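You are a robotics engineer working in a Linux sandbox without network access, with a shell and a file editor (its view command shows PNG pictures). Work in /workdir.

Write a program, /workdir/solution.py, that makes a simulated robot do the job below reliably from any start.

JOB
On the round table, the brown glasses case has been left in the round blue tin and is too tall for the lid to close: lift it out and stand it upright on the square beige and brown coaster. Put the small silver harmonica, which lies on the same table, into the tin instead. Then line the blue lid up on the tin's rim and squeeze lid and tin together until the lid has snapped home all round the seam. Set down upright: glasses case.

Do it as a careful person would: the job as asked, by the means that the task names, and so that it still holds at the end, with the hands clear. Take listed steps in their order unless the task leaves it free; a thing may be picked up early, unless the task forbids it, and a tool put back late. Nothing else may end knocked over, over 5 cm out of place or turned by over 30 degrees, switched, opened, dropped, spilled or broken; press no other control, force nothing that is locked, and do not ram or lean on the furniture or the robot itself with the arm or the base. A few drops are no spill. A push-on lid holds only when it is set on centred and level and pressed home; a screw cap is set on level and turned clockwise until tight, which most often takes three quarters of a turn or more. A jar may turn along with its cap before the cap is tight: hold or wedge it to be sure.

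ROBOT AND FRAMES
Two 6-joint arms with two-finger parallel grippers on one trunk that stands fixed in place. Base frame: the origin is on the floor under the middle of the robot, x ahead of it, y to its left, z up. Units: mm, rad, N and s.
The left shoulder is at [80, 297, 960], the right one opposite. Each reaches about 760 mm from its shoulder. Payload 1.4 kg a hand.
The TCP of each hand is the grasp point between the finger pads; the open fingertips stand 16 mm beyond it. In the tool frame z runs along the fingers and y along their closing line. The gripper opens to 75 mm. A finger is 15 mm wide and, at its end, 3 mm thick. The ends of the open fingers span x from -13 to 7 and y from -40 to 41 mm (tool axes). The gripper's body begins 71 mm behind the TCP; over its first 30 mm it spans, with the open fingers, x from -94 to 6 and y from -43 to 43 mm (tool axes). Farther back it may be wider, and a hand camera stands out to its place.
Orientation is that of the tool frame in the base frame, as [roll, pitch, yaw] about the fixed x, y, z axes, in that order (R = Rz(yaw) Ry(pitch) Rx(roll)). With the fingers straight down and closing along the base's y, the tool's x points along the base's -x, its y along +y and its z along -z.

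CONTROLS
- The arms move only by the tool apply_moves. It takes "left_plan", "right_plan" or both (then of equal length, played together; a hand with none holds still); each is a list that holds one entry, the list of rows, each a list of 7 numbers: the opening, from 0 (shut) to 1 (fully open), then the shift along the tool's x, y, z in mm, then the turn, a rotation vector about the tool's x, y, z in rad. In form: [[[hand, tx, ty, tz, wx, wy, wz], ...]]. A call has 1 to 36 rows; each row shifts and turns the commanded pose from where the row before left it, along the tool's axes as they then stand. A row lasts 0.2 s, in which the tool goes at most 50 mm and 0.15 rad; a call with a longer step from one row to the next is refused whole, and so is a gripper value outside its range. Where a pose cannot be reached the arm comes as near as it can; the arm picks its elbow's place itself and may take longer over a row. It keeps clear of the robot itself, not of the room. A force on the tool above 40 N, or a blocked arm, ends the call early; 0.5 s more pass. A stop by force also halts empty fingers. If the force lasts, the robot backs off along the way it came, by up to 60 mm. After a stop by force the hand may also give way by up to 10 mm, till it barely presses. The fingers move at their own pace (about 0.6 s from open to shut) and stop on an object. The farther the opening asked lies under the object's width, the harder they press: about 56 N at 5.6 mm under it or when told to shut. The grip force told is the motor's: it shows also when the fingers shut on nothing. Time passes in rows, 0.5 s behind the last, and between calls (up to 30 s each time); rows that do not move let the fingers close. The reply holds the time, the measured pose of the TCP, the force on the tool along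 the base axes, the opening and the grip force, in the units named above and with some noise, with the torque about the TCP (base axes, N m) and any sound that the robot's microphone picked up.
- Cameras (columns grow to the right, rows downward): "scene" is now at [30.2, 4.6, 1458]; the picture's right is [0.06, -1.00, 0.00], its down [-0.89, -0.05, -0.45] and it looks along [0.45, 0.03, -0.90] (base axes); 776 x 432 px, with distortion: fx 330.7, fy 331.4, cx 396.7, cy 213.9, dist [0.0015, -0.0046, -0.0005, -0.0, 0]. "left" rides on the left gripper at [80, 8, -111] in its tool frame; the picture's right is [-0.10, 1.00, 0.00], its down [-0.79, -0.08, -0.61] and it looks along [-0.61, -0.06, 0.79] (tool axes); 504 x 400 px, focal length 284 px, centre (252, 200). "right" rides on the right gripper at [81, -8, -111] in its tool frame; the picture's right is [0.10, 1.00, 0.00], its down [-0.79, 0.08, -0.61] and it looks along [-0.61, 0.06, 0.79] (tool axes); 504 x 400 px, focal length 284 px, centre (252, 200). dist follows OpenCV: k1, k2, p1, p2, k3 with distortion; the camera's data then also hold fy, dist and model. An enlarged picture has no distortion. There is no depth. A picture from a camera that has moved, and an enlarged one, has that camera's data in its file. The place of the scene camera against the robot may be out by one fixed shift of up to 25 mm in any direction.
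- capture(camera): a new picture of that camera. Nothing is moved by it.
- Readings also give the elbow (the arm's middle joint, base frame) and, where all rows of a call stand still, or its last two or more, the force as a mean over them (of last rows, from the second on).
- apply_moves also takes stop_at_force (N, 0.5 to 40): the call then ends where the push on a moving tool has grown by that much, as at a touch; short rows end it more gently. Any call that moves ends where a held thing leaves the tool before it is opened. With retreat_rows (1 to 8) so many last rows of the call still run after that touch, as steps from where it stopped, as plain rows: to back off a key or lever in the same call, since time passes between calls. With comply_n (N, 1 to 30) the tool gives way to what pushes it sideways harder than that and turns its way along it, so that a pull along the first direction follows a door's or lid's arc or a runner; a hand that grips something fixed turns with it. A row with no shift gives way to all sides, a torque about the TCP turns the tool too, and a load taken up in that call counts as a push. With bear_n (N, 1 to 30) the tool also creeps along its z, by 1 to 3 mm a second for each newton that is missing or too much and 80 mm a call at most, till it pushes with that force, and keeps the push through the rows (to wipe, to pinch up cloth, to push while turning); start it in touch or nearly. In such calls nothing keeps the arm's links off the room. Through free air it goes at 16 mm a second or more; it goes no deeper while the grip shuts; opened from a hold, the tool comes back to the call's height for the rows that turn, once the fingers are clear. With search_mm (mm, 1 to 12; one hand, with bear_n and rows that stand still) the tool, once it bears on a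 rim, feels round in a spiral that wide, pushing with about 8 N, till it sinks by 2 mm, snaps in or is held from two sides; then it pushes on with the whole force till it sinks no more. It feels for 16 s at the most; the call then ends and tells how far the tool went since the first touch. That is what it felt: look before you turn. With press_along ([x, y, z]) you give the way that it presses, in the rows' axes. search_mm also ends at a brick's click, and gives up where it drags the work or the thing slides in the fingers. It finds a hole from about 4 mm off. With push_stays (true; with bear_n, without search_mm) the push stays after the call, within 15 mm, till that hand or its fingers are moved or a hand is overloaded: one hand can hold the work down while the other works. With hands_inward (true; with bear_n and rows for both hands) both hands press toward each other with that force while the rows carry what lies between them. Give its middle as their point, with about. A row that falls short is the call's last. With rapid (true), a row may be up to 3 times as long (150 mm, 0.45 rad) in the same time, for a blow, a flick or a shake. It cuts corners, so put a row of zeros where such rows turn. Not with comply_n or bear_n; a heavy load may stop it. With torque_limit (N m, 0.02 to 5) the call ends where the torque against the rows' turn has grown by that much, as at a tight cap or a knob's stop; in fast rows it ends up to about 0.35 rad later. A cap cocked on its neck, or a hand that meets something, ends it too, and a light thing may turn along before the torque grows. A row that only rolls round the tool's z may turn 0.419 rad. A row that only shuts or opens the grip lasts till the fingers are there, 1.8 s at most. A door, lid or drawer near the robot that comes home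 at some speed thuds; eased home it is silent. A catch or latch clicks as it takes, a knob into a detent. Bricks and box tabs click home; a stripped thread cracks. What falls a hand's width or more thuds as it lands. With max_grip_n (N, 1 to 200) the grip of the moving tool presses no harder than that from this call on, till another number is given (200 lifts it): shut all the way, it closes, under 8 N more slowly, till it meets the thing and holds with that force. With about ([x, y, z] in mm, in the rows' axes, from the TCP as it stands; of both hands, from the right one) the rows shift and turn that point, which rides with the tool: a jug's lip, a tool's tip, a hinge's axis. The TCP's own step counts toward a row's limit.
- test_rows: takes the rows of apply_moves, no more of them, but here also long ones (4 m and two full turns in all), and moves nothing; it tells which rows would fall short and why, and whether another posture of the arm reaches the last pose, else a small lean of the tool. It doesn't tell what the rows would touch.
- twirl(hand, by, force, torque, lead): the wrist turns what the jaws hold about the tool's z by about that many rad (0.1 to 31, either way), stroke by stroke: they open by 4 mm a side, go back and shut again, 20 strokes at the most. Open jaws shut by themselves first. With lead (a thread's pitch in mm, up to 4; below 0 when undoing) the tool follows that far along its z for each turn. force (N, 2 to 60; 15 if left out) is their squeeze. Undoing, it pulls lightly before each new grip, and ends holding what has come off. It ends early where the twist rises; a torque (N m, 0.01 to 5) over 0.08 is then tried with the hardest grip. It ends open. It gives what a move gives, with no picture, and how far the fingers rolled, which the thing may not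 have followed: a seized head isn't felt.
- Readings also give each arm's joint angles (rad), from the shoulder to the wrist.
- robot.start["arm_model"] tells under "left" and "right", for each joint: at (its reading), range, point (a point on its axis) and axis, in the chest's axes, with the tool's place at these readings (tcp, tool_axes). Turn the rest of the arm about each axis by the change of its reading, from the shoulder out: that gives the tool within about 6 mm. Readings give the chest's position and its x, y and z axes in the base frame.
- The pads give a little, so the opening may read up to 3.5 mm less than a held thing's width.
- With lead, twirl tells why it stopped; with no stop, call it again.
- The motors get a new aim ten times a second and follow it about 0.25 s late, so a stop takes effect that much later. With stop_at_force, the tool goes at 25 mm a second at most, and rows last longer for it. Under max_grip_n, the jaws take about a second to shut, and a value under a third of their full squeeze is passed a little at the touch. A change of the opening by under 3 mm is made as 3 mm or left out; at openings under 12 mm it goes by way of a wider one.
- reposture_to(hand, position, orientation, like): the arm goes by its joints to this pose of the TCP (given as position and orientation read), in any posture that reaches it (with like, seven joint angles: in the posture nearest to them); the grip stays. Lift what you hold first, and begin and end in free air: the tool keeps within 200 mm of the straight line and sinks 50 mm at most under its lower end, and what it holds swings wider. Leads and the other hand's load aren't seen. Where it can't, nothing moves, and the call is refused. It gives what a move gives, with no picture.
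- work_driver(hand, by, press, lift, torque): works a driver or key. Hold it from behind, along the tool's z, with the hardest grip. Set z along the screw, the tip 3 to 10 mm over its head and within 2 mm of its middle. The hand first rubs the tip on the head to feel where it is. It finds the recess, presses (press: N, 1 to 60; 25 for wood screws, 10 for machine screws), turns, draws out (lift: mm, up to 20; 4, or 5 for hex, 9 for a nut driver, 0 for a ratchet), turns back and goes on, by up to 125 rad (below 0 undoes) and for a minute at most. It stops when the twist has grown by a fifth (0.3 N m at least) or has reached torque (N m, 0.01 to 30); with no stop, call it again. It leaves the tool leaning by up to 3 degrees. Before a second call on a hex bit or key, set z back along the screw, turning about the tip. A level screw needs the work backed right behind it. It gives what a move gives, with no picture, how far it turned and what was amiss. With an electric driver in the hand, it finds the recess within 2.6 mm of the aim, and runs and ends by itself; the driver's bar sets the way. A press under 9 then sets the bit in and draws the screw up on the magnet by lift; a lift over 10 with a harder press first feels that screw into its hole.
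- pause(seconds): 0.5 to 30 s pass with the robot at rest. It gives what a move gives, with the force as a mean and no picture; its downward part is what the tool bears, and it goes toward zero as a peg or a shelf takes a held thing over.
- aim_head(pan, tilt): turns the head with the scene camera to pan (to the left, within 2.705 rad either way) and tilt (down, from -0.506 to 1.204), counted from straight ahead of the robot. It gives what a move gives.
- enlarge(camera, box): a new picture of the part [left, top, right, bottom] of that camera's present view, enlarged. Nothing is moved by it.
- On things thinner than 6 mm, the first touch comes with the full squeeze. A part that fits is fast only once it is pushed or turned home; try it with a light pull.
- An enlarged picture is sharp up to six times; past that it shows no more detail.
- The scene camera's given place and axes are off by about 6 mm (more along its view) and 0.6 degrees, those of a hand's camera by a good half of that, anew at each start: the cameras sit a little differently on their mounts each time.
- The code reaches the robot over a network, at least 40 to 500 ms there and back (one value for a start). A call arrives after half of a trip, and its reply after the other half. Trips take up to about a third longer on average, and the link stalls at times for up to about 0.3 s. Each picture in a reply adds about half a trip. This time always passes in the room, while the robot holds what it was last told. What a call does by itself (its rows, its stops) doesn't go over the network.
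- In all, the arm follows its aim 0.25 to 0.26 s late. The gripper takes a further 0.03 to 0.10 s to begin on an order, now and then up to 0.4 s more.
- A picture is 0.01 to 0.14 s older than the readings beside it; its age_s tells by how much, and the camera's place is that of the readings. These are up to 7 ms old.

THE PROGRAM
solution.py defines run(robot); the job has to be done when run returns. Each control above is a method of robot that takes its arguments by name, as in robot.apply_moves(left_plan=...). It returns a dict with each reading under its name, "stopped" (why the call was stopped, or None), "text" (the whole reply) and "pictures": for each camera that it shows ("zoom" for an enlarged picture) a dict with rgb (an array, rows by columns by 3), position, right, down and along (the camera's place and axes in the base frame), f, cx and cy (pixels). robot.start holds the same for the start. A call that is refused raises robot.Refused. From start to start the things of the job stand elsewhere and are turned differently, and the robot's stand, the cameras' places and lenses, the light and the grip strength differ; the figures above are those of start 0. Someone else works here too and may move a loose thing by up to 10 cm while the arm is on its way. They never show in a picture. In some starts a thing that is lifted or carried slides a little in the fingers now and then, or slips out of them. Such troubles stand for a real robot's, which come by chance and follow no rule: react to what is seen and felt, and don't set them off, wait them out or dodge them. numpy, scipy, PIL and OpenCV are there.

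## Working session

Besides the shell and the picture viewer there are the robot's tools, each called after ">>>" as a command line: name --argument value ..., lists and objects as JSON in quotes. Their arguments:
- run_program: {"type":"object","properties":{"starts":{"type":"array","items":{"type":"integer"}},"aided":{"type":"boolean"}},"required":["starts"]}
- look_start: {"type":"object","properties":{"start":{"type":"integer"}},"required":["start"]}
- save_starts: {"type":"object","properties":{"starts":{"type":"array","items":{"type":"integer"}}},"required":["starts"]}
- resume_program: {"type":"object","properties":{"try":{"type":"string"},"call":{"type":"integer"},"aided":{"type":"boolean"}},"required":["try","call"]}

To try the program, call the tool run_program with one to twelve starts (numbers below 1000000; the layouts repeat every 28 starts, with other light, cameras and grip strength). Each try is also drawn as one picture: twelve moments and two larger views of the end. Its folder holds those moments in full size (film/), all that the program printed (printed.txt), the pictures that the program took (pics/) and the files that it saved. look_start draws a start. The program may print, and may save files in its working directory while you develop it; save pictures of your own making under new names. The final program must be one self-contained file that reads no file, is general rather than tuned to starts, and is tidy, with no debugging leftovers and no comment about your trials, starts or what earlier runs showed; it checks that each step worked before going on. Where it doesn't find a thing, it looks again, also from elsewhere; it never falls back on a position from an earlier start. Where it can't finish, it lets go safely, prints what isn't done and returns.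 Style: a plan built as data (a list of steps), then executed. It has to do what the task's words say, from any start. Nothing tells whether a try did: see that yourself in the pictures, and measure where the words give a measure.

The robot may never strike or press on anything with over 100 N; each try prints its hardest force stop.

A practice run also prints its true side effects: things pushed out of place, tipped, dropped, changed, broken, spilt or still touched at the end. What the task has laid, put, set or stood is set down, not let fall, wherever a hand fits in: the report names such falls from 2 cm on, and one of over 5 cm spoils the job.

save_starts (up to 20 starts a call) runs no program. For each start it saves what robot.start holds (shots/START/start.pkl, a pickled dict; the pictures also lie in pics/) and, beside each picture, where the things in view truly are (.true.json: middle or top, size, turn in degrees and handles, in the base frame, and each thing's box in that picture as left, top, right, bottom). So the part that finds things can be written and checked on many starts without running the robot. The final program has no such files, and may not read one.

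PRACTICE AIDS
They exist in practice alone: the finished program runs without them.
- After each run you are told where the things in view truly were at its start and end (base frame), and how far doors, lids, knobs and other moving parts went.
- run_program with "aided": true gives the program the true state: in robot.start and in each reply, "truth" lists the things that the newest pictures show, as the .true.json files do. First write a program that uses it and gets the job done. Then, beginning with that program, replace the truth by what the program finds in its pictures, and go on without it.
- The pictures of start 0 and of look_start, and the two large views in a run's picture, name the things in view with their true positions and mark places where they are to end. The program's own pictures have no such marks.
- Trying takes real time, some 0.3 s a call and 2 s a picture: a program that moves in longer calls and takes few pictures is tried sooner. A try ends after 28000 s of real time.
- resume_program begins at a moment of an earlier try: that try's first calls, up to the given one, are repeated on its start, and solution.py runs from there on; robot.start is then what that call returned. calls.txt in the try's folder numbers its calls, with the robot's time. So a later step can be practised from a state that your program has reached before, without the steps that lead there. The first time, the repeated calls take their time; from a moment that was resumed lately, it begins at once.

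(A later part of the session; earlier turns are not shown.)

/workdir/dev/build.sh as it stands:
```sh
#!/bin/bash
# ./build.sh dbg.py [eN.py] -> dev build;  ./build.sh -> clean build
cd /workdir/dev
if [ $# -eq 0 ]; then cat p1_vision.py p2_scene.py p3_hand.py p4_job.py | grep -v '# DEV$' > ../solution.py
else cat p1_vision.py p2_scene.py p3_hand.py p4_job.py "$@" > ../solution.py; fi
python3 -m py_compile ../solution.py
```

```bash
cd /workdir/dev && cat p1_vision.py
```

```text
"""Swap the glasses case in the tin for the harmonica, then close the tin.

The things are found by fitting their outlines to edges in the pictures. The head camera
maps the table; each hand measures its own true pose against that map before it acts.
Units are mm, rad and N. A frame is a 4 x 4 matrix; a thing's origin is the middle of its foot.
"""
import re
from collections import namedtuple
from contextlib import contextmanager

import cv2
import numpy as np
from numpy.linalg import inv, norm
from scipy.linalg import block_diag
from scipy.spatial.transform import Rotation

DEG = np.pi / 180
UP = np.array([0.0, 0.0, 1.0])
FLAT = np.array([1.0, 1.0, 0.0])

TABLE_RADIUS = 260.0
TIN_RADIUS, TIN_HEIGHT, TIN_FLOOR = 97.3, 85.0, 4.0
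LID_RADIUS, LID_TOP, LID_HEIGHT, KNOB_WIDTH = 100.4, 18.5, 34.0, 20.0
LID_PROFILE = np.array([(LID_RADIUS, 1.0), (LID_RADIUS, 13.0), (98.5, 16.5), (95.0, LID_TOP)])
LID_SEAT = 72.0
COASTER_FACE, COASTER_HEIGHT = 90.4, 5.0
CASE_SIZE = np.array([76.0, 44.0, 90.0])
HARMONICA_SIZE = np.array([102.0, 28.0, 21.0])
FULL_GAP = 75.0


class Trouble(Exception):
    """A step did not work out as expected."""


# ---------------------------------------------------------------------------- geometry

def frame(position=(0, 0, 0), axes=None):
    result = np.eye(4)
    result[:3, 3] = position
    if axes is not None:
        result[:3, :3] = axes
    return result


def turn(vector):
    return Rotation.from_rotvec(vector).as_matrix()


def standing(position, yaw=0.0):
    return frame(position, turn(UP * yaw))


def yaw_of(pose):
    return np.arctan2(pose[1, 0], pose[0, 0])


def lean_of(pose):
    return np.arccos(np.clip(pose[2, 2], -1, 1))


def apply(pose, points):
    return np.asarray(points, float) @ pose[:3, :3].T + pose[:3, 3]


def shifted(pose, shift):
    return frame(shift) @ pose


def nudged(pose, change):
    """The pose shifted by change[:3] and turned by change[3:] about its own origin."""
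    change = np.asarray(change, float)
    result = np.tile(pose, change.shape[:-1] + (1, 1))
    result[..., :3, 3] += change[..., :3]
    result[..., :3, :3] = turn(change[..., 3:]) @ pose[..., :3, :3]
    return result


def change_between(start, end):
    """The change for which nudged(start, change) is end."""
    spin = Rotation.from_matrix(end[:3, :3] @ start[:3, :3].T).as_rotvec()
    return np.r_[end[:3, 3] - start[:3, 3], spin]


def is_small(change, tolerance):
    """Whether a change is within so many mm, and half as many degrees."""
    return norm(change[:3]) < tolerance and norm(change[3:]) < (0.5 + tolerance / 2) * DEG


def spread(shift, spin):
    """The covariance of a change; both are one standard deviation or three."""
    return np.diag(np.r_[np.broadcast_to(shift, 3), np.broadcast_to(spin, 3)].astype(float) ** 2 + 1e-12)


def unit(vectors):
    return vectors / (norm(vectors, axis=-1, keepdims=True) + 1e-12)


def compass(count):
    angles = np.linspace(0, 2 * np.pi, count, endpoint=False)
    return np.c_[np.cos(angles), np.sin(angles), np.zeros(count)]


# ---------------------------------------------------------------------------- outlines
# An outline is what an eye at a given place (in the thing's frame) sees of a thing: edges,
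# each with its kind of contrast, its points, their tangents and the model's slack in mm.

Edge = namedtuple("Edge", "kind points tangents slack")


def polyline(corners, counts):
    points, tangents = [], []
    for start, end, count in zip(corners, corners[1:], counts):
        points.append(start + np.linspace(0.14, 0.86, count)[:, None] * (end - start))
        tangents.append(np.tile(unit(end - start), (count, 1)))
    return np.vstack(points), np.vstack(tangents)


def rectangle(length, width, height, counts):
    signs = np.array([(1, -1, 1), (1, 1, 1), (-1, 1, 1), (-1, -1, 1), (1, -1, 1)])
    return polyline(signs * [length / 2, width / 2, height], counts * 2)


def lathe(profile, eye, count=72):
    out = compass(count)
    points = profile[None, :, :1] * out[:, None] + profile[None, :, 1:] * UP
    rays = points - eye
    widest = np.argmax(np.einsum("ijk,ik->ij", rays, out) / np.abs(rays[..., 2]), axis=1)
    return points[np.arange(count), widest], np.cross(UP, out)


def silhouette(cloud, eye, count=48):
    ahead = unit(cloud.mean(0) - eye)
    across = unit(np.cross(ahead, [0.3, 1.0, 0.1]))
    rays = cloud - eye
    flat = 1000 * np.c_[rays @ across, rays @ np.cross(ahead, across)] / (rays @ ahead)[:, None]
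    hull = cv2.convexHull(flat.astype(np.float32), returnPoints=False, clockwise=True)[:, 0]
    hull = np.r_[hull, hull[0]]
    way = np.r_[0, np.cumsum(norm(np.diff(flat[hull], axis=0), axis=1))]
    marks = np.linspace(0, way[-1], count, endpoint=False)

    def at(place):
        return np.array([np.interp(place, way[:-1], axis, period=way[-1]) for axis in cloud[hull[:-1]].T]).T

    return at(marks), unit(at(marks + way[-1] / 100) - at(marks - way[-1] / 100))


def rounded_box(size, radius):
    index = np.arange(600) + 0.5
    height = 1 - index / 300
    ring = np.sqrt(1 - height ** 2)
    ball = np.c_[ring * np.cos(2.39996 * index), ring * np.sin(2.39996 * index), height]
    return np.sign(ball) * (np.array(size) / 2 - radius) + radius * ball + UP * size[2] / 2


CASE_SKIN = rounded_box((81.0, 47.0, 93.0), 21.0)


def tin_outline(eye):
    out = compass(72)
    along = np.cross(UP, out)
    near = np.sum(out * unit(eye - TIN_RADIUS * out), axis=1) > 0.15
    return [Edge("rim", TIN_RADIUS * out + UP * TIN_HEIGHT, along, 0.3),
            Edge("blue", TIN_RADIUS * out[near], along[near], 0.4)]


def lid_outline(eye):
    return [Edge("blue", *lathe(LID_PROFILE, eye), 0.4)]


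def table_outline(eye):
    profile = np.array([(TABLE_RADIUS - 2, 0.0), (TABLE_RADIUS + 2, -8.0), (TABLE_RADIUS - 2, -16.0)])
    return [Edge("any", *lathe(profile, eye, 96), 3.0)]


def coaster_outline(eye):
    return [Edge("bright", *rectangle(COASTER_FACE, COASTER_FACE, COASTER_HEIGHT, [10, 10]), 0.4)]


def harmonica_outline(eye):
    return [Edge("bright", *rectangle(98.0, 25.0, 18.5, [6, 12]), 1.5)]


def case_outline(eye):
    return [Edge("brown", *silhouette(CASE_SKIN, eye), 1.5)]


def fingers_outline(eye):
    """The tips of the fully open fingers, in the tool frame."""
    corners = np.array([(-29.8, 37.5, -15), (-5.7, 37.5, 15.7), (6.3, 37.5, 16), (6.3, 40.3, 16), (6.3, 44.7, -8)])
    return [Edge("any", *polyline(corners * [1, side, 1], [12, 6, 4, 10]), 0.2) for side in (1, -1)]


OUTLINES = {"table": table_outline, "tin": tin_outline, "lid": lid_outline, "coaster": coaster_outline,
            "harmonica": harmonica_outline, "case": case_outline, "fingers": fingers_outline}


# ---------------------------------------------------------------------------- pictures

# For each kind of edge: the channel that falls across it, outward, and by how much at least.
CONTRASTS = {"blue": ("blue", 0.12), "bright": ("red", 0.18), "brown": ("brown", 0.08)}
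DIRECTIONS = 16


class View:
    """A picture without distortion, with the camera's frame as the robot reads it."""

    def __init__(self, picture):
        axes = np.array([picture["right"], picture["down"], picture["along"]], float).T
        self.camera = frame(picture["position"], Rotation.from_matrix(axes).as_matrix())
        self.focal = picture["f"]
        self.centre = np.array([picture["cx"], picture["cy"]]) - 0.5
        self.rgb = np.asarray(picture["rgb"])
        self.size = np.array(self.rgb.shape[1::-1])
        smooth = cv2.GaussianBlur(self.rgb.astype(np.float32), (0, 0), 0.7) + 12
        red, green, blue = np.log(smooth).transpose(2, 0, 1)
        light = np.log(smooth.mean(2))
        self.channels = {"light": light, "red": np.ascontiguousarray(red), "blue": blue - red,
                         "brown": red - green - 0.2 * light}
        self.maps = {}

    def pixels(self, points):
        """Where points given in the camera's frame show."""
        return self.centre + self.focal * points[..., :2] / np.maximum(points[..., 2:], 1)

    def inside(self, pixels):
        return np.all((pixels > 4) & (pixels < self.size - 5), axis=-1)

    def mask(self, corners, margin):
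        """The pixels that a convex solid covers, given its corners in the camera's frame."""
        mask = np.zeros(self.rgb.shape[:2], np.uint8)
        cv2.fillConvexPoly(mask, cv2.convexHull(self.pixels(corners).astype(np.int32)), 1)
        return cv2.dilate(mask, np.ones((2 * margin + 1,) * 2)) > 0

    def trace(self, seen, edge):
        """Pixels and outward normals of an edge; seen is the thing's frame (or many) in the camera's."""
        axes = np.swapaxes(seen[..., :3, :3], -1, -2)
        points = edge.points @ axes + seen[..., None, :3, 3]
        pixels = self.pixels(points)
        along = unit(self.pixels(points + 0.1 * edge.tangents @ axes) - pixels)
        return pixels, along[..., ::-1] * [-1, 1]

    def sample(self, channel, pixels):
        pixels = pixels.astype(np.float32)
        return cv2.remap(self.channels[channel], pixels[..., 0], pixels[..., 1], cv2.INTER_LINEAR,
                         borderMode=cv2.BORDER_REPLICATE)

    def is_brown(self, seen):
        """Whether the picture is as brown within the case's outline as round it, or browner."""
        pixels = self.trace(seen, case_outline(inv(seen)[:3, 3])[0])[0]
        rings = pixels.mean(0) + np.multiply.outer([0.3, 0.6, 1.15, 1.3], pixels - pixels.mean(0))
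        values = self.sample("brown", rings)
        return np.median(values[:2]) > np.median(values[2:]) - 0.04

    def nearest_edges(self, kind, pixels, normals, reach):
        """How far along each normal the likeliest edge lies, and how clear it is (0 to 1)."""
        steps = np.arange(-reach - 3, reach + 3.01, 0.5)
        line = pixels[:, None] + steps[None, :, None] * normals[:, None]
        side = 1.5 * normals[:, None, ::-1] * [1, -1]

        def profile(channel):
            return sum(self.sample(channel, line + k * side) for k in (-1, 0, 1)) / 3

        def fall(channel, least):
            values = profile(channel)
            return (values[:, 4:-8] - values[:, 8:-4]) / least

        strength = fall(*CONTRASTS[kind]) if kind in CONTRASTS else np.hypot(fall("light", 0.15), fall("blue", 0.12))
        if kind == "rim":
            light = profile("light")
            ridge = light[:, 6:-6] - np.maximum(light[:, 2:-10], light[:, 10:-2])
            strength = 0.3 * strength + np.maximum(ridge / 0.1, 0)
        steps, rows = steps[6:-6], np.arange(len(pixels))
        best = np.argmax(np.minimum(strength, 2 + 0.3 * strength) * np.exp(-0.5 * (steps / reach) ** 2), axis=1)
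        for _ in range(3):
            middle = np.clip(best, 1, len(steps) - 2)
            before, peak, after = (strength[rows, middle + k] for k in (-1, 0, 1))
            best = middle - 1 + np.argmax([before, peak, after], axis=0)
        fine = np.clip(0.5 * (after - before) / np.maximum(2 * peak - before - after, 1e-6), -1, 1)
        return steps[middle] + 0.5 * fine, np.clip(peak - 0.4, 0, 1)

    def edge_map(self, kind):
        """For each direction, at half size: how clear an edge of this kind lies close by (0 to 1)."""
        if kind not in self.maps:
            def falls(channel, least):
                slope = [cv2.Sobel(self.channels[channel], cv2.CV_32F, *order) / 4 for order in ((1, 0), (0, 1))]
                floor = 0.6 * np.hypot(*slope)
                return np.array([cv2.threshold(-float(x) * slope[0] - float(y) * slope[1] - floor, 0, 0, cv2.THRESH_TOZERO)[1]
                                 for x, y, _ in compass(DIRECTIONS)]) / (0.4 * least)

            if kind in CONTRASTS:
                layers = falls(*CONTRASTS[kind])
            else:
                layers = np.maximum(falls("light", 0.15), falls("blue", 0.12))
                layers = np.maximum(layers, np.roll(layers, DIRECTIONS // 2, axis=0))
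            self.maps[kind] = np.array([
                cv2.GaussianBlur(cv2.dilate(np.clip(cv2.blur(layer, (2, 2)) - 0.4, 0, 1), np.ones((5, 5)))[::2, ::2], (0, 0), 1)
                for layer in layers])
        return self.maps[kind]

    def support(self, seen, edge):
        """For many frames of a thing in the camera's: how well the picture bears out each point of an edge."""
        pixels, normals = self.trace(seen, edge)
        direction = np.round(np.arctan2(normals[..., 1], normals[..., 0]) * DIRECTIONS / (2 * np.pi)).astype(int)
        cells = np.round(np.clip(pixels, 0, self.size - 2) / 2).astype(int)
        values = self.edge_map(edge.kind)[direction % DIRECTIONS, cells[..., 1], cells[..., 0]]
        return np.where(self.inside(pixels), values, 0.25)


# ---------------------------------------------------------------------------- fitting
# A model maps unknowns (one vector, or many as rows) to a list of sightings.

Sighting = namedtuple("Sighting", "name view camera pose")
Fit = namedtuple("Fit", "values covariance matched visible")


def visible_edges(sighting, hidden):
    seen = inv(sighting.camera) @ sighting.pose
    edges = []
    for edge in OUTLINES[sighting.name](inv(seen)[:3, 3]):
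        if len(edge.points):
            keep = sighting.view.inside(sighting.view.trace(seen, edge)[0])
            if hidden:
                keep &= ~hidden(sighting, apply(sighting.pose, edge.points))
            if keep.any():
                edges.append(edge._replace(points=edge.points[keep], tangents=edge.tangents[keep]))
    return edges


def refine(model, mean, covariance, values, reaches, hidden=None):
    """Robust least squares on the distances of outline points from the picture's edges."""
    stiffness = inv(covariance)
    steps = 1e-3 * np.sqrt(np.diag(covariance))
    for reach in reaches:
        parts, names = [], []
        varied = model(values + np.diag(steps))
        for sighting, other in zip(model(values), varied):
            view, seen = sighting.view, inv(sighting.camera) @ sighting.pose
            for edge in visible_edges(sighting, hidden):
                pixels, normals = view.trace(seen, edge)
                slack = np.hypot(0.8, edge.slack * view.focal / apply(seen, edge.points)[:, 2])
                offsets, clarity = view.nearest_edges(edge.kind, pixels, normals, int(max(reach, 2 * slack.mean())))
                moved = view.trace(inv(other.camera) @ other.pose, edge)[0] - pixels
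                parts.append(np.c_[offsets, clarity, slack, np.sum(moved * normals, axis=-1).T / steps])
                names += [sighting.name] * len(pixels)
        if not parts:
            return Fit(mean, covariance, {}, {})
        data = np.vstack(parts)
        (offsets, clarity, slack), slopes = data[:, :3].T, data[:, 3:]
        change = np.zeros(len(values))
        for width in np.geomspace(reach / 2, reach / 6, 5):
            scale = np.maximum(width, slack)
            weights = clarity / (scale + (offsets - slopes @ change) ** 2 / scale) ** 2
            normal = slopes.T @ (slopes * weights[:, None]) + stiffness
            change = np.linalg.solve(normal, slopes.T @ (weights * offsets) + stiffness @ (mean - values))
        values = values + change
    good = (np.abs(offsets - slopes @ change) < 1.6 * slack) & (clarity > 0.3)
    names = np.array(names)
    return Fit(values, inv(normal), {name: int(good[names == name].sum()) for name in set(names)},
               {name: int(np.sum(names == name)) for name in set(names)})


def support(model, values, centre, hidden=None):
    """How many outline points the pictures bear out for each row of values, and of how many."""
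    total, count = np.zeros(len(values)), 0
    for sighting, many in zip(model(centre), model(values)):
        seen = inv(many.camera) @ many.pose
        for edge in visible_edges(sighting, hidden):
            total += sighting.view.support(seen, edge).sum(-1)
            count += len(edge.points)
    return total, count


def search(model, mean, covariance, hidden=None, draws=2500):
    """Draw guesses from the prior, breed the best of them and refine a few distinct ones."""
    random = np.random.default_rng(0)
    root = np.linalg.cholesky(covariance)
    guesses = random.normal(size=(draws, len(mean))) * 1.2
    for width in (0.45, 0.2, 0.0):
        scores = support(model, mean + guesses @ root.T, mean, hidden)[0] - 0.3 * np.sum(guesses ** 2, axis=1)
        best = guesses[np.argsort(-scores)[:40]]
        guesses = np.vstack([best, np.repeat(best, 25, axis=0) + width * random.normal(size=(1000, len(mean)))])
    starts = [np.zeros(len(mean)), best[0], best[np.argmax(norm(best - best[0], axis=1))]]
    fits = [refine(model, mean, covariance, mean + root @ start, (8, 5, 4, 3, 3), hidden) for start in starts]
    return max(fits, key=lambda fit: sum(fit.matched.values()) - 0.3 * norm(inv(root) @ (fit.values - mean)) ** 2)


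def share(fit, name):
    """The part of a thing's visible outline that a fit matched."""
    return fit.matched.get(name, 0) / max(fit.visible.get(name, 0), 1)
```

```bash
cd /workdir/dev && cat p2_scene.py; cat dbg.py; cat sm.py slide.py lg.py
```

```text
# ---------------------------------------------------------------------------- the table

# Half the width that a close look takes in, the turn after which a thing looks the same,
# the part of its outline that has to be matched, and how far it may lie from its place on the map.
Look = namedtuple("Look", "reach symmetry proof slack")
LOOKS = {"table": Look(300, 0, 0.4, 6.0), "lid": Look(120, 0, 0.6, 2.0), "tin": Look(130, 0, 0.6, 2.0),
         "coaster": Look(90, np.pi / 2, 0.55, 2.0), "case": Look(100, np.pi, 0.58, 3.0),
         "harmonica": Look(90, np.pi, 0.55, 2.5)}
THINGS = ("lid", "tin", "coaster", "case", "harmonica")
CLUTTER_HEIGHT = 150.0


def box_corners(size):
    return np.array([(x, y, z) for x in (-0.5, 0.5) for y in (-0.5, 0.5) for z in (0, 1)]) * size


def drum(radius, height):
    return np.vstack([radius * compass(36), radius * compass(36) + UP * height])


SOLIDS = {"table": drum(TABLE_RADIUS - 8, 0), "lid": drum(LID_RADIUS, LID_TOP), "tin": drum(TIN_RADIUS, TIN_HEIGHT),
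          "coaster": box_corners([94, 94, COASTER_HEIGHT]), "case": box_corners(CASE_SIZE),
          "harmonica": box_corners(HARMONICA_SIZE)}


def behind_cylinder(eye, points, foot, radius, height, hollow=False):
    """Which points an upright cylinder (or only its wall) hides from the eye."""
    rays = eye - points
    start = points[:, :2] - foot[:2]
    a, b = np.sum(rays[:, :2] ** 2, axis=1) + 1e-9, np.sum(start * rays[:, :2], axis=1)
    root = b ** 2 - a * (np.sum(start ** 2, axis=1) - radius ** 2)
    enter, leave = ((-b + sign * np.sqrt(np.maximum(root, 0))) / a for sign in (-1, 1))
    first = np.where(enter > 0, enter, leave if hollow else 0)
    low, high = (points[:, 2] + part * rays[:, 2] - foot[2] for part in (first, leave))
    return (root > 0) & (leave > 0) & (first < 1) & (low < height) & (high > 0)


def outside(*excesses):
    """The signed distance from a solid, given by how far a point exceeds each of its bounds."""
    excesses = np.array(excesses)
    return norm(np.maximum(excesses, 0), axis=0) + np.minimum(excesses.max(0), 0)


class Table:
    """Where the things are, as seen by the head camera."""

    def __init__(self, robot):
        self.robot = robot
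        self.lens = robot.start["pictures"]["scene"]
        self.camera = None
        self.poses = {}
        self.overview, self.free_width = None, None

    @property
    def level(self):
        return self.poses["table"][2, 3]

    def place(self, name):
        return self.poses[name][:3, 3].copy()

    def is_on(self, pose, other, distance):
        return other in self.poses and norm(FLAT * (pose[:3, 3] - self.place(other))) < distance

    def near(self, name, other, distance):
        return name in self.poses and self.is_on(self.poses[name], other, distance)

    # -------- what is in the way

    def hidden(self, sighting, points):
        """Which points of a sighted thing lie behind another thing, or are blue against the blue tin."""
        eye = sighting.camera[:3, 3]
        result = np.zeros(len(points), bool)
        for name, radius, height in (("tin", TIN_RADIUS + 1, TIN_HEIGHT + 1), ("case", 34, 88), ("lid", LID_RADIUS, LID_TOP)):
            if name in self.poses and name != sighting.name:
                result |= behind_cylinder(eye, points, self.place(name), radius, height, hollow=name == "tin")
        if sighting.name == "table" and self.free_width is not None:
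            result |= self.width_at(points) < 15
        if sighting.name == "lid" and "tin" in self.poses:
            foot = self.place("tin")
            beyond = eye + (points - eye) * ((foot[2] - eye[2]) / (points[:, 2:] - eye[2]))
            result |= behind_cylinder(eye, beyond, foot, TIN_RADIUS + 2, TIN_HEIGHT + 1, hollow=True)
        return result

    def map_clutter(self):
        """Mark what is neither a known thing nor of the table's colour, glare allowed for."""
        view = self.overview
        masks = {name: view.mask(apply(inv(self.camera) @ pose, SOLIDS[name]), 4) for name, pose in self.poses.items()}
        top = masks.pop("table")
        known = np.any(list(masks.values()), axis=0)
        tint, light = (cv2.medianBlur(view.channels[name], 5) for name in ("blue", "light"))
        tint, light = (values - np.median(values[top & ~known]) for values in (tint, light))
        odd = ((tint > 0.33) | ((light > 0.27) & (tint < 0.03))) & ~known
        odd = cv2.morphologyEx(odd.astype(np.uint8), cv2.MORPH_OPEN, np.ones((13, 13)))
        odd = cv2.morphologyEx(odd, cv2.MORPH_CLOSE, np.ones((21, 21)))
        pixel = norm(self.place("table") - self.camera[:3, 3]) / view.focal
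        self.free_width = pixel * (cv2.distanceTransform(1 - odd, cv2.DIST_L2, 3) - cv2.distanceTransform(odd, cv2.DIST_L2, 3))

    def width_at(self, points):
        """How far from any clutter the head camera sees these points."""
        pixels = np.clip(self.overview.pixels(apply(inv(self.camera), points)), 0, self.overview.size - 1).astype(int)
        return self.free_width[pixels[..., 1], pixels[..., 0]]

    def clutter_distance(self, points):
        """Clutter stands on the table, so it shows both at a point in it and at the foot of that point."""
        local = points - self.place("table")
        return np.max([self.width_at(points), self.width_at(points * FLAT + UP * self.level),
                       norm(local[..., :2], axis=-1) - TABLE_RADIUS, local[..., 2] - CLUTTER_HEIGHT], axis=0)

    def clearance(self, points, without=()):
        """How far points are from the surfaces that things lie on, from things that stand up, and from clutter."""
        below, beside = [points[..., 2] - self.level], []
        for name in set(self.poses) - {"table", *without}:
            x, y, z = np.moveaxis(apply(inv(self.poses[name]), points), -1, 0)
            radius = np.hypot(x, y)
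            if name == "tin":
                below.append(outside(radius - TIN_RADIUS, z - TIN_FLOOR))
                beside.append(outside(np.abs(radius - TIN_RADIUS) - 1, z - TIN_HEIGHT))
            elif name == "lid":
                below.append(outside(radius - LID_RADIUS, z - LID_TOP))
                beside.append(outside(radius - KNOB_WIDTH / 2, z - LID_HEIGHT))
            else:
                length, width, height = SOLIDS[name].max(0)
                (below if name == "coaster" else beside).append(outside(np.abs(x) - length, np.abs(y) - width, z - height))
        return np.min(below, axis=0), np.min(beside, axis=0), self.clutter_distance(points)

    # -------- finding things

    def picture(self, middle, reach):
        """An enlarged picture from the head camera of what lies within reach of middle."""
        x, y, depth = apply(inv(self.camera), middle)
        centre = np.array([self.lens["cx"], self.lens["cy"]]) + self.lens["f"] * np.array([x, y]) / depth
        half = self.lens["f"] * reach / depth
        size = self.lens["rgb"].shape[1::-1]
        box = np.r_[np.clip(centre - half, 0, size), np.clip(centre + half, 0, size)]
        return View(self.robot.enlarge(camera="scene", box=[int(v) for v in box])["pictures"]["zoom"])

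    def candidates(self, name, view, camera, middle, reach, count=4):
        """The likeliest places of a thing standing on the level of middle, within reach of it."""
        step = 5.0 * norm(middle - camera[:3, 3]) / view.focal
        line = np.arange(-reach, reach + 1, max(step, 4.0))
        shifts = np.array([(x, y) for x in line for y in line if np.hypot(x, y) <= reach])
        symmetry = LOOKS[name].symmetry
        best, yaws = np.zeros(len(shifts)), np.zeros(len(shifts))
        for yaw in np.arange(0, symmetry or 0.1, 7.5 * DEG):
            pose = standing(middle, yaw)
            seen = np.tile(inv(camera) @ pose, (len(shifts), 1, 1))
            seen[:, :3, 3] += shifts @ camera[:2, :3]
            edges = [edge._replace(points=edge.points[::2], tangents=edge.tangents[::2])
                     for edge in OUTLINES[name](apply(inv(pose), camera[:3, 3])) if len(edge.points)]
            scores = np.hstack([view.support(seen, edge) for edge in edges]).mean(1)
            yaws[scores > best] = yaw
            best = np.maximum(best, scores)
        result = []
        for _ in range(count):
            k = np.argmax(best)
            result.append(standing(middle + np.r_[shifts[k], 0], yaws[k]))
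            best[norm(shifts - shifts[k], axis=1) < 25] = -1
        return result

    def best_of(self, name, view, camera, guesses, doubt=None, reaches=(8, 5, 4, 3, 3), hidden=None):
        """Fit a thing from several guesses, by default upright on their level; gives None if none is borne out."""
        if doubt is None:
            doubt = spread(8 * FLAT, UP * (8 * DEG if LOOKS[name].symmetry else 0))
        best, most = None, 10
        for guess in guesses:
            fit = refine(lambda x: [Sighting(name, view, camera, nudged(guess, x))],
                         np.zeros(6), doubt, np.zeros(6), reaches, hidden or self.hidden)
            pose, score = nudged(guess, fit.values), fit.matched.get(name, 0) * share(fit, name)
            if share(fit, name) >= LOOKS[name].proof and score > most and (name != "case" or view.is_brown(inv(camera) @ pose)):
                best, most = pose, score
        return best

    def note(self, name, pose):
        if pose is not None:
            self.poses[name] = pose
        return pose is not None

    def find_table(self, pan, tilt):
        """Find the table by the lid and the tin, and set the head camera's frame square with it."""
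        self.robot.aim_head(pan=pan, tilt=tilt)
        width, height = self.lens["rgb"].shape[1::-1]
        box = [int(v) for v in (0.2 * width, 0.15 * height, 0.8 * width, 0.85 * height)]
        view = View(self.robot.enlarge(camera="scene", box=box)["pictures"]["zoom"])
        self.camera, self.poses = view.camera, {}
        eye, ahead = self.camera[:3, 3], self.camera[:3, 2]
        middles = [eye + ahead * (level - eye[2]) / ahead[2] for level in (580, 660, 740)]
        guesses = [guess for middle in middles for guess in self.candidates("lid", view, self.camera, middle, 400, 2)]
        if not self.note("lid", self.best_of("lid", view, self.camera, guesses, spread(30, 0))):
            return False
        for name, reach in (("tin", 420), ("table", 260)):
            guesses = self.candidates(name, view, self.camera, self.place("lid"), reach)
            if not self.note(name, self.best_of(name, view, self.camera, guesses)):
                return False
        self.square_up()
        return True

    def square_up(self):
        """Correct the camera's frame so that the tin and the lid stand on one level plane."""
        views = {name: self.picture(self.place(name) + 30 * UP, LOOKS[name].reach) for name in ("tin", "lid")}
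        poses, pivot = dict(self.poses), frame(self.place("table"))

        def model(x):
            camera = nudged(pivot, x[..., :6]) @ inv(pivot) @ self.camera
            return [Sighting(name, views[name], camera, nudged(poses[name], x[..., 6 * k:6 * k + 6]))
                    for k, name in enumerate(views, 1)]

        doubt = np.r_[np.diag(spread(8 * UP, 0.6 * DEG * FLAT)), np.tile(np.diag(spread(5 * FLAT, 0)), 2)]
        values = refine(model, np.zeros(18), np.diag(doubt), np.zeros(18), (8, 5, 4, 3, 3), self.hidden).values
        for sighting in model(values):
            self.poses[sighting.name] = sighting.pose
        self.camera = sighting.camera

    def supports(self, name):
        """Where a thing may stand: the middle of each surface and how far that reaches."""
        raised = {"case": [("tin", TIN_FLOOR, 70), ("coaster", COASTER_HEIGHT, 50)],
                  "harmonica": [("tin", TIN_FLOOR, 75), ("lid", LID_TOP - 1.5, 85)],
                  "lid": [("tin", LID_SEAT, 20)]}.get(name, [])
        return [(self.place("table"), TABLE_RADIUS - 25)] + [
            (self.place(other) + height * UP, reach) for other, height, reach in raised if other in self.poses]

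    def level_at(self, name, position):
        """The height of the surface on which a thing at this position stands."""
        levels = [middle[2] for middle, reach in self.supports(name)[1:] if norm((position - middle)[:2]) < reach + 15]
        return max(levels, default=self.level)

    def sweep(self, name, view, camera, hidden=None):
        """Look for a thing all over the table in one view."""
        guesses = [guess for middle, reach in self.supports(name)
                   for guess in self.candidates(name, view, camera, middle, reach)
                   if abs(self.level_at(name, guess[:3, 3]) - middle[2]) < 1
                   and not (name == "harmonica" and self.is_on(guess, "coaster", COASTER_FACE / 2))]
        return self.best_of(name, view, camera, guesses, hidden=hidden)

    def confirm(self, name, guess):
        """Take a close look at where a thing should be, and note its pose if it is there."""
        if guess is None:
            return False
        guess = standing(guess[:3, 3] * FLAT + UP * self.level_at(name, guess[:3, 3]), yaw_of(guess))
        view = self.picture(guess[:3, 3] + 30 * UP, LOOKS[name].reach)
        return self.note(name, self.best_of(name, view, self.camera, [guess], reaches=(14, 10, 6, 4, 3, 3)))

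    def survey(self):
        """Find every thing anew; gives the names of those that the head camera does not see."""
        self.overview = self.picture(self.place("table"), LOOKS["table"].reach)
        was_in_tin = self.near("harmonica", "tin", TIN_RADIUS)
        for name in THINGS:
            if name == "harmonica" and was_in_tin and self.near("lid", "tin", TIN_RADIUS):
                self.poses[name] = shifted(self.poses["tin"], TIN_FLOOR * UP)
            elif not self.confirm(name, self.poses.pop(name, None)):
                self.confirm(name, self.sweep(name, self.overview, self.camera))
        self.map_clutter()
        return [name for name in THINGS if name not in self.poses]


# ======== dev harness
import pickle, time
np.set_printoptions(precision=1, suppress=True, linewidth=170)
TRUE = {}
_print = print
def print(*a):
    with open("dbg.txt", "a") as f: _print(*a, file=f)
    if str(a[0]).startswith(("Trouble", "Not done", "The job")): _print(*a)
NAMES = {"tin": "biscuit tin", "lid": "lid", "coaster": "coaster", "case": "glasses case", "harmonica": "harmonica"}
COUNT = [0]
LM = {"case": "coaster", "harmonica": "tin", "lid": "tin"}
def draw(view, sightings, hidden, tag):
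    im = np.ascontiguousarray(view.rgb.copy())
    for s in sightings:
        if s.view is not view: continue
        for e in visible_edges(s, hidden):
            for u, v in view.trace(inv(s.camera) @ s.pose, e)[0]:
                cv2.circle(im, (int(round(u * 4)), int(round(v * 4))), 4, (255, 0, 0), -1, cv2.LINE_AA, 2)
    COUNT[0] += 1
    cv2.putText(im, f"{COUNT[0]} {tag}", (4, 16), 0, 0.55, (255, 255, 0), 1)
    cv2.imwrite(f"o{COUNT[0]:02d}.png", im[:, :, ::-1])
    return COUNT[0]
def vec(v): return np.r_[v[:3], np.degrees(v[3:])]
def _debug(self, view, sightings, fit, hidden, far=None):
    k = draw(view, sightings, hidden, self.side)
    if far: draw(far, sightings, hidden, "head")
    e = fit.values[:6]
    print(f" look#{k} {self.side[0]}", vec(self.coordinates(nudged(self.reading, e))), "err", vec(e),
          " ".join(f"{n[:3]}{fit.matched[n]}/{fit.visible[n]}" for n in fit.visible))
    if far:
        p = sightings[0].pose; q = sightings[-1].pose; t = TRUE.get("lid"); u = TRUE.get("biscuit tin")
        print("    LID off", p[:3, 3] + 17 * p[:3, 2] - 17 * UP - q[:3, 3], "axis", np.degrees(p[:2, 2]), "TRUE", t and u and (np.array(t["centre"]) - [*u["centre"][:2], 677], t["tilt"], u["centre"][:2]))
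def _report(job, missing):
    t = job.table; o = t.place("tin") if "tin" in t.poses else np.zeros(3)
    k = draw(t.overview, [Sighting(n, t.overview, t.camera, p) for n, p in t.poses.items()], t.hidden, "survey")
    im = cv2.imread(f"o{k:02d}.png"); im[np.abs(t.free_width) < 2] = (0, 255, 0); cv2.imwrite(f"o{k:02d}.png", im)
    print(f"SURVEY#{k} tin", o, " ".join(f"{n[:3]} {p[:3, 3] - o} {yaw_of(p) / DEG:.0f}" for n, p in t.poses.items() if n not in ("tin", "table")), "missing", missing)
    if TRUE:
        u = np.array([*TRUE["biscuit tin"]["centre"][:2], 660])
        print("   TRUE tin", u, " ".join(f"{n[:3]} {np.r_[TRUE[m]['centre'][:2], TRUE[m]['foot_top_z'][0]] - u} {TRUE[m]['yaw']:.0f}/{TRUE[m]['tilt']}" for n, m in NAMES.items() if n != "tin" and m in TRUE))
    keep(t, *job.hands)
Job.report = _report
_pick = Job.pick
def pick(job, name, way):
    h = way.hand
    print(f"PICK {name} {h.side} cost {way.cost:.0f} gap {way.gap}", vec(h.coordinates(job.table.poses[name] @ way.hold)), "off", way.hold[:3, 3], "goal", way.goal[:3, 3], round(yaw_of(way.goal) / DEG), "twist", round((yaw_of(way.hold) - yaw_of(way.settled)) / DEG), "leeway", h.leeway(job.table.poses[name] @ way.hold), h.leeway(job.table.poses[LM[name]] @ way.goal @ way.settled) if name != "harmonica" or h.side == "left" and way.goal[2, 3] < 10 else h.leeway(job.table.poses["lid"] @ way.goal @ way.settled))
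    _pick(job, name, way)
    print("    gripped gap", h.gap, "grip change", vec(change_between(inv(way.settled), h.grip)))
Job.pick = pick
_cal = Hand.calibrate
def cal(h):
    m = h.mount; _cal(h); print("    calibrated", h.calibrated, vec(change_between(m, h.mount)))
Hand.calibrate = cal
_run = run
def run(robot):
    robot = Spy(robot)
    try: _run(robot)
    finally: robot.save()
Hand.debug = _debug
class Spy:
    def __init__(s, robot):
        s.r = robot; s.start = robot.start; s.Refused = robot.Refused; s.note(robot.start); s.n = 0; s.log = []; s.loud = False
    def note(s, r):
        for t in r.get("truth") or []:
            if isinstance(t, dict) and "centre" in t and "key" not in t["name"]: TRUE[t["name"]] = t
    def __getattr__(s, name):
        f = getattr(s.r, name)
        def call(**k):
            r = f(**k); s.n += 1; s.note(r)
            s.log.append((name, k, {a: b for a, b in r.items() if a != "truth"}, dict(TRUE)))
            if name == "apply_moves":
                extra = [l for l in r["text"].split("\n") if l.strip() and not l.startswith(("time_s", "left", "right", "chest", "head"))]
                for h in ("left", "right"):
                    if h + "_plan" in k and (s.loud or extra or r["stopped"]):
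                        print(f"  c{s.n} t{r['time_s']:.0f} {h[0]} p", np.array(r[h + "_position"]), "F", np.array(r[h + "_contact_force"]), "gap", r[h + "_finger_gap"], r[h + "_grasp_force"], r["stopped"] or "", extra or "")
            return r
        return call
    def save(s): pickle.dump(s.log, open("log.pkl", "wb")); pickle.dump(s.start, open("start.pkl", "wb"))
def tell(robot, *names):
    robot.capture(camera="scene")
    for n in names:
        t = TRUE.get(NAMES[n]); print("   TRUE", n, t and (t["centre"], t["yaw"], t["tilt"], t["foot_top_z"]))
def keep(table, *hands):
    pickle.dump((table.poses, table.camera, dict(table.lens), [{k: v for k, v in h.__dict__.items() if k not in ("robot", "table")} for h in hands]), open(f"state{table.robot.n}.pkl", "wb"))
def restore(robot, path):
    poses, camera, lens, hs = pickle.load(open(path, "rb"))
    table = Table.__new__(Table); table.robot, table.poses, table.camera, table.lens = robot, poses, camera, lens
    hands = []
    for d in hs:
        h = Hand.__new__(Hand); h.__dict__.update(d); h.robot, h.table = robot, table; hands.append(h)
    return table, hands
import sys,glob,re
for d in sorted(glob.glob(f"/workdir/runs/{int(sys.argv[1]):03d}_start*"), key=lambda s:int(s.split('start')[1])):
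    if len(sys.argv)>2 and d.split('start')[1] not in sys.argv[2:]: continue
    try: L=open(d+"/dbg.txt").read().split("\n")
    except: print(d,"no dbg"); continue
    calls=open(d+"/calls.txt").read().strip().split("\n")
    print("==",d.split('/')[-1],"calls",len(calls))
    last=None
    for i,l in enumerate(L):
        if l.startswith("PICK"): print("  ",l[:l.index(" off")])
        elif l.startswith(("Trouble","Not done","The job")): print("  ",l)
        elif l.startswith("  c"): print("  ",l[:150])
        elif l.startswith("   TRUE"): last=l
        elif l.startswith("    LID") and not any(x.startswith("    LID") for x in L[i+1:i+3]): print(l[:130])
    if last: print(last)
import sys,glob,pickle,numpy as np
from scipy.spatial.transform import Rotation as R
np.set_printoptions(precision=0, suppress=True, linewidth=200)
W={"glasses case":43.5,"harmonica":27.4,"lid":20}
for run in sys.argv[1:]:
  for d in sorted(glob.glob(f"/workdir/runs/{int(run):03d}_start*"), key=lambda s:int(s.split('start')[1])):
    L=pickle.load(open(d+"/log.pkl","rb")); out=[]; held=None; prevT=None
    for i,(n,k,r,T) in enumerate(L,1):
        if prevT and n in("apply_moves",):
            for m in ("glasses case","harmonica","lid","coaster","biscuit tin"):
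                if m in T and m in prevT and (not held or held[0]!=m) and np.linalg.norm(np.array(T[m]["centre"])-prevT[m]["centre"])>6:
                    out.append(f"c{i} MOVED {m[:4]} {np.array(T[m]['centre'])-prevT[m]['centre']}")
        prevT=T
        if n!="apply_moves": continue
        h="left" if "left_plan" in k else "right"
        if any("out of reach" in x for x in r): out.append(f"c{i} SHORT "+[v for x,v in r.items() if "out of reach" in x][0][:70])
        if r.get("heard") and r["heard"]!="snap": out.append(f"c{i} HEARD {r['heard']}")
        op=k[h+"_plan"][0][0][0]; gap=r[h+"_finger_gap"]
        A=R.from_euler("xyz",r[h+"_orientation"]).as_matrix(); p=np.array(r[h+"_position"])
        if op==0:
            m=held[0] if held else min(W,key=lambda m:abs(W[m]-gap))
            if m not in T: continue
            loc=A.T@(np.array(T[m]["centre"])-p)
            if not held: held=[m,loc,T[m]["tilt"],i,T[m]["centre"][2]]
            else:
                dl=loc-held[1]
                if gap<5: out.append(f"c{i}(+{i-held[3]}) LOST {m[:4]} at {np.array(T[m]['centre'])} tilt {T[m]['tilt']} {r['stopped'][:20]}"); held=None; continue
                if np.linalg.norm(dl)>6 or (m!="lid" and abs(T[m]["tilt"]-held[2])>3): out.append(f"c{i}(+{i-held[3]}) slid {m[:4]} {dl} tilt {T[m]['tilt']} h{T[m]['centre'][2]-held[4]:.0f}")
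                held[1]=loc; held[2]=T[m]["tilt"]
        else: held=None
    print(d.split("/")[-1],*out,sep="\n    ")
import sys,pickle,numpy as np
np.set_printoptions(precision=1, suppress=True, linewidth=200)
L=pickle.load(open(f"/workdir/runs/{sys.argv[1]}/log.pkl","rb"))
a,b=int(sys.argv[2]),int(sys.argv[3])
names=sys.argv[4:]
for i,(n,k,r,T) in enumerate(L,1):
    if not a<=i<=b: continue
    tr=" ".join(f"{m[:4]}{np.array(T[m]['centre'])}/{T[m]['tilt']}" for m in T if any(x in m for x in names))
    if n=="apply_moves":
        h="left" if "left_plan" in k else "right"
        rows=np.array(k[h+"_plan"][0])
        print(i,f"t{r['time_s']:.0f}",h[0],len(rows),"op%.2f"%rows[0,0],"sum",rows[:,1:4].sum(0),"p",np.array(r[h+"_position"]),"F",np.array(r[h+"_contact_force"]),"gap",r[h+"_finger_gap"],(r["stopped"] or "")[:60],r.get("heard") or "",tr)
    else: print(i,n,k.get("camera",""),tr)
```

```bash
cd /workdir/dev && ./build.sh dbg.py && ls ../runs | tail -5
```

```text
014_start8
014_start9
015_start2
016_start2
017_start2
```

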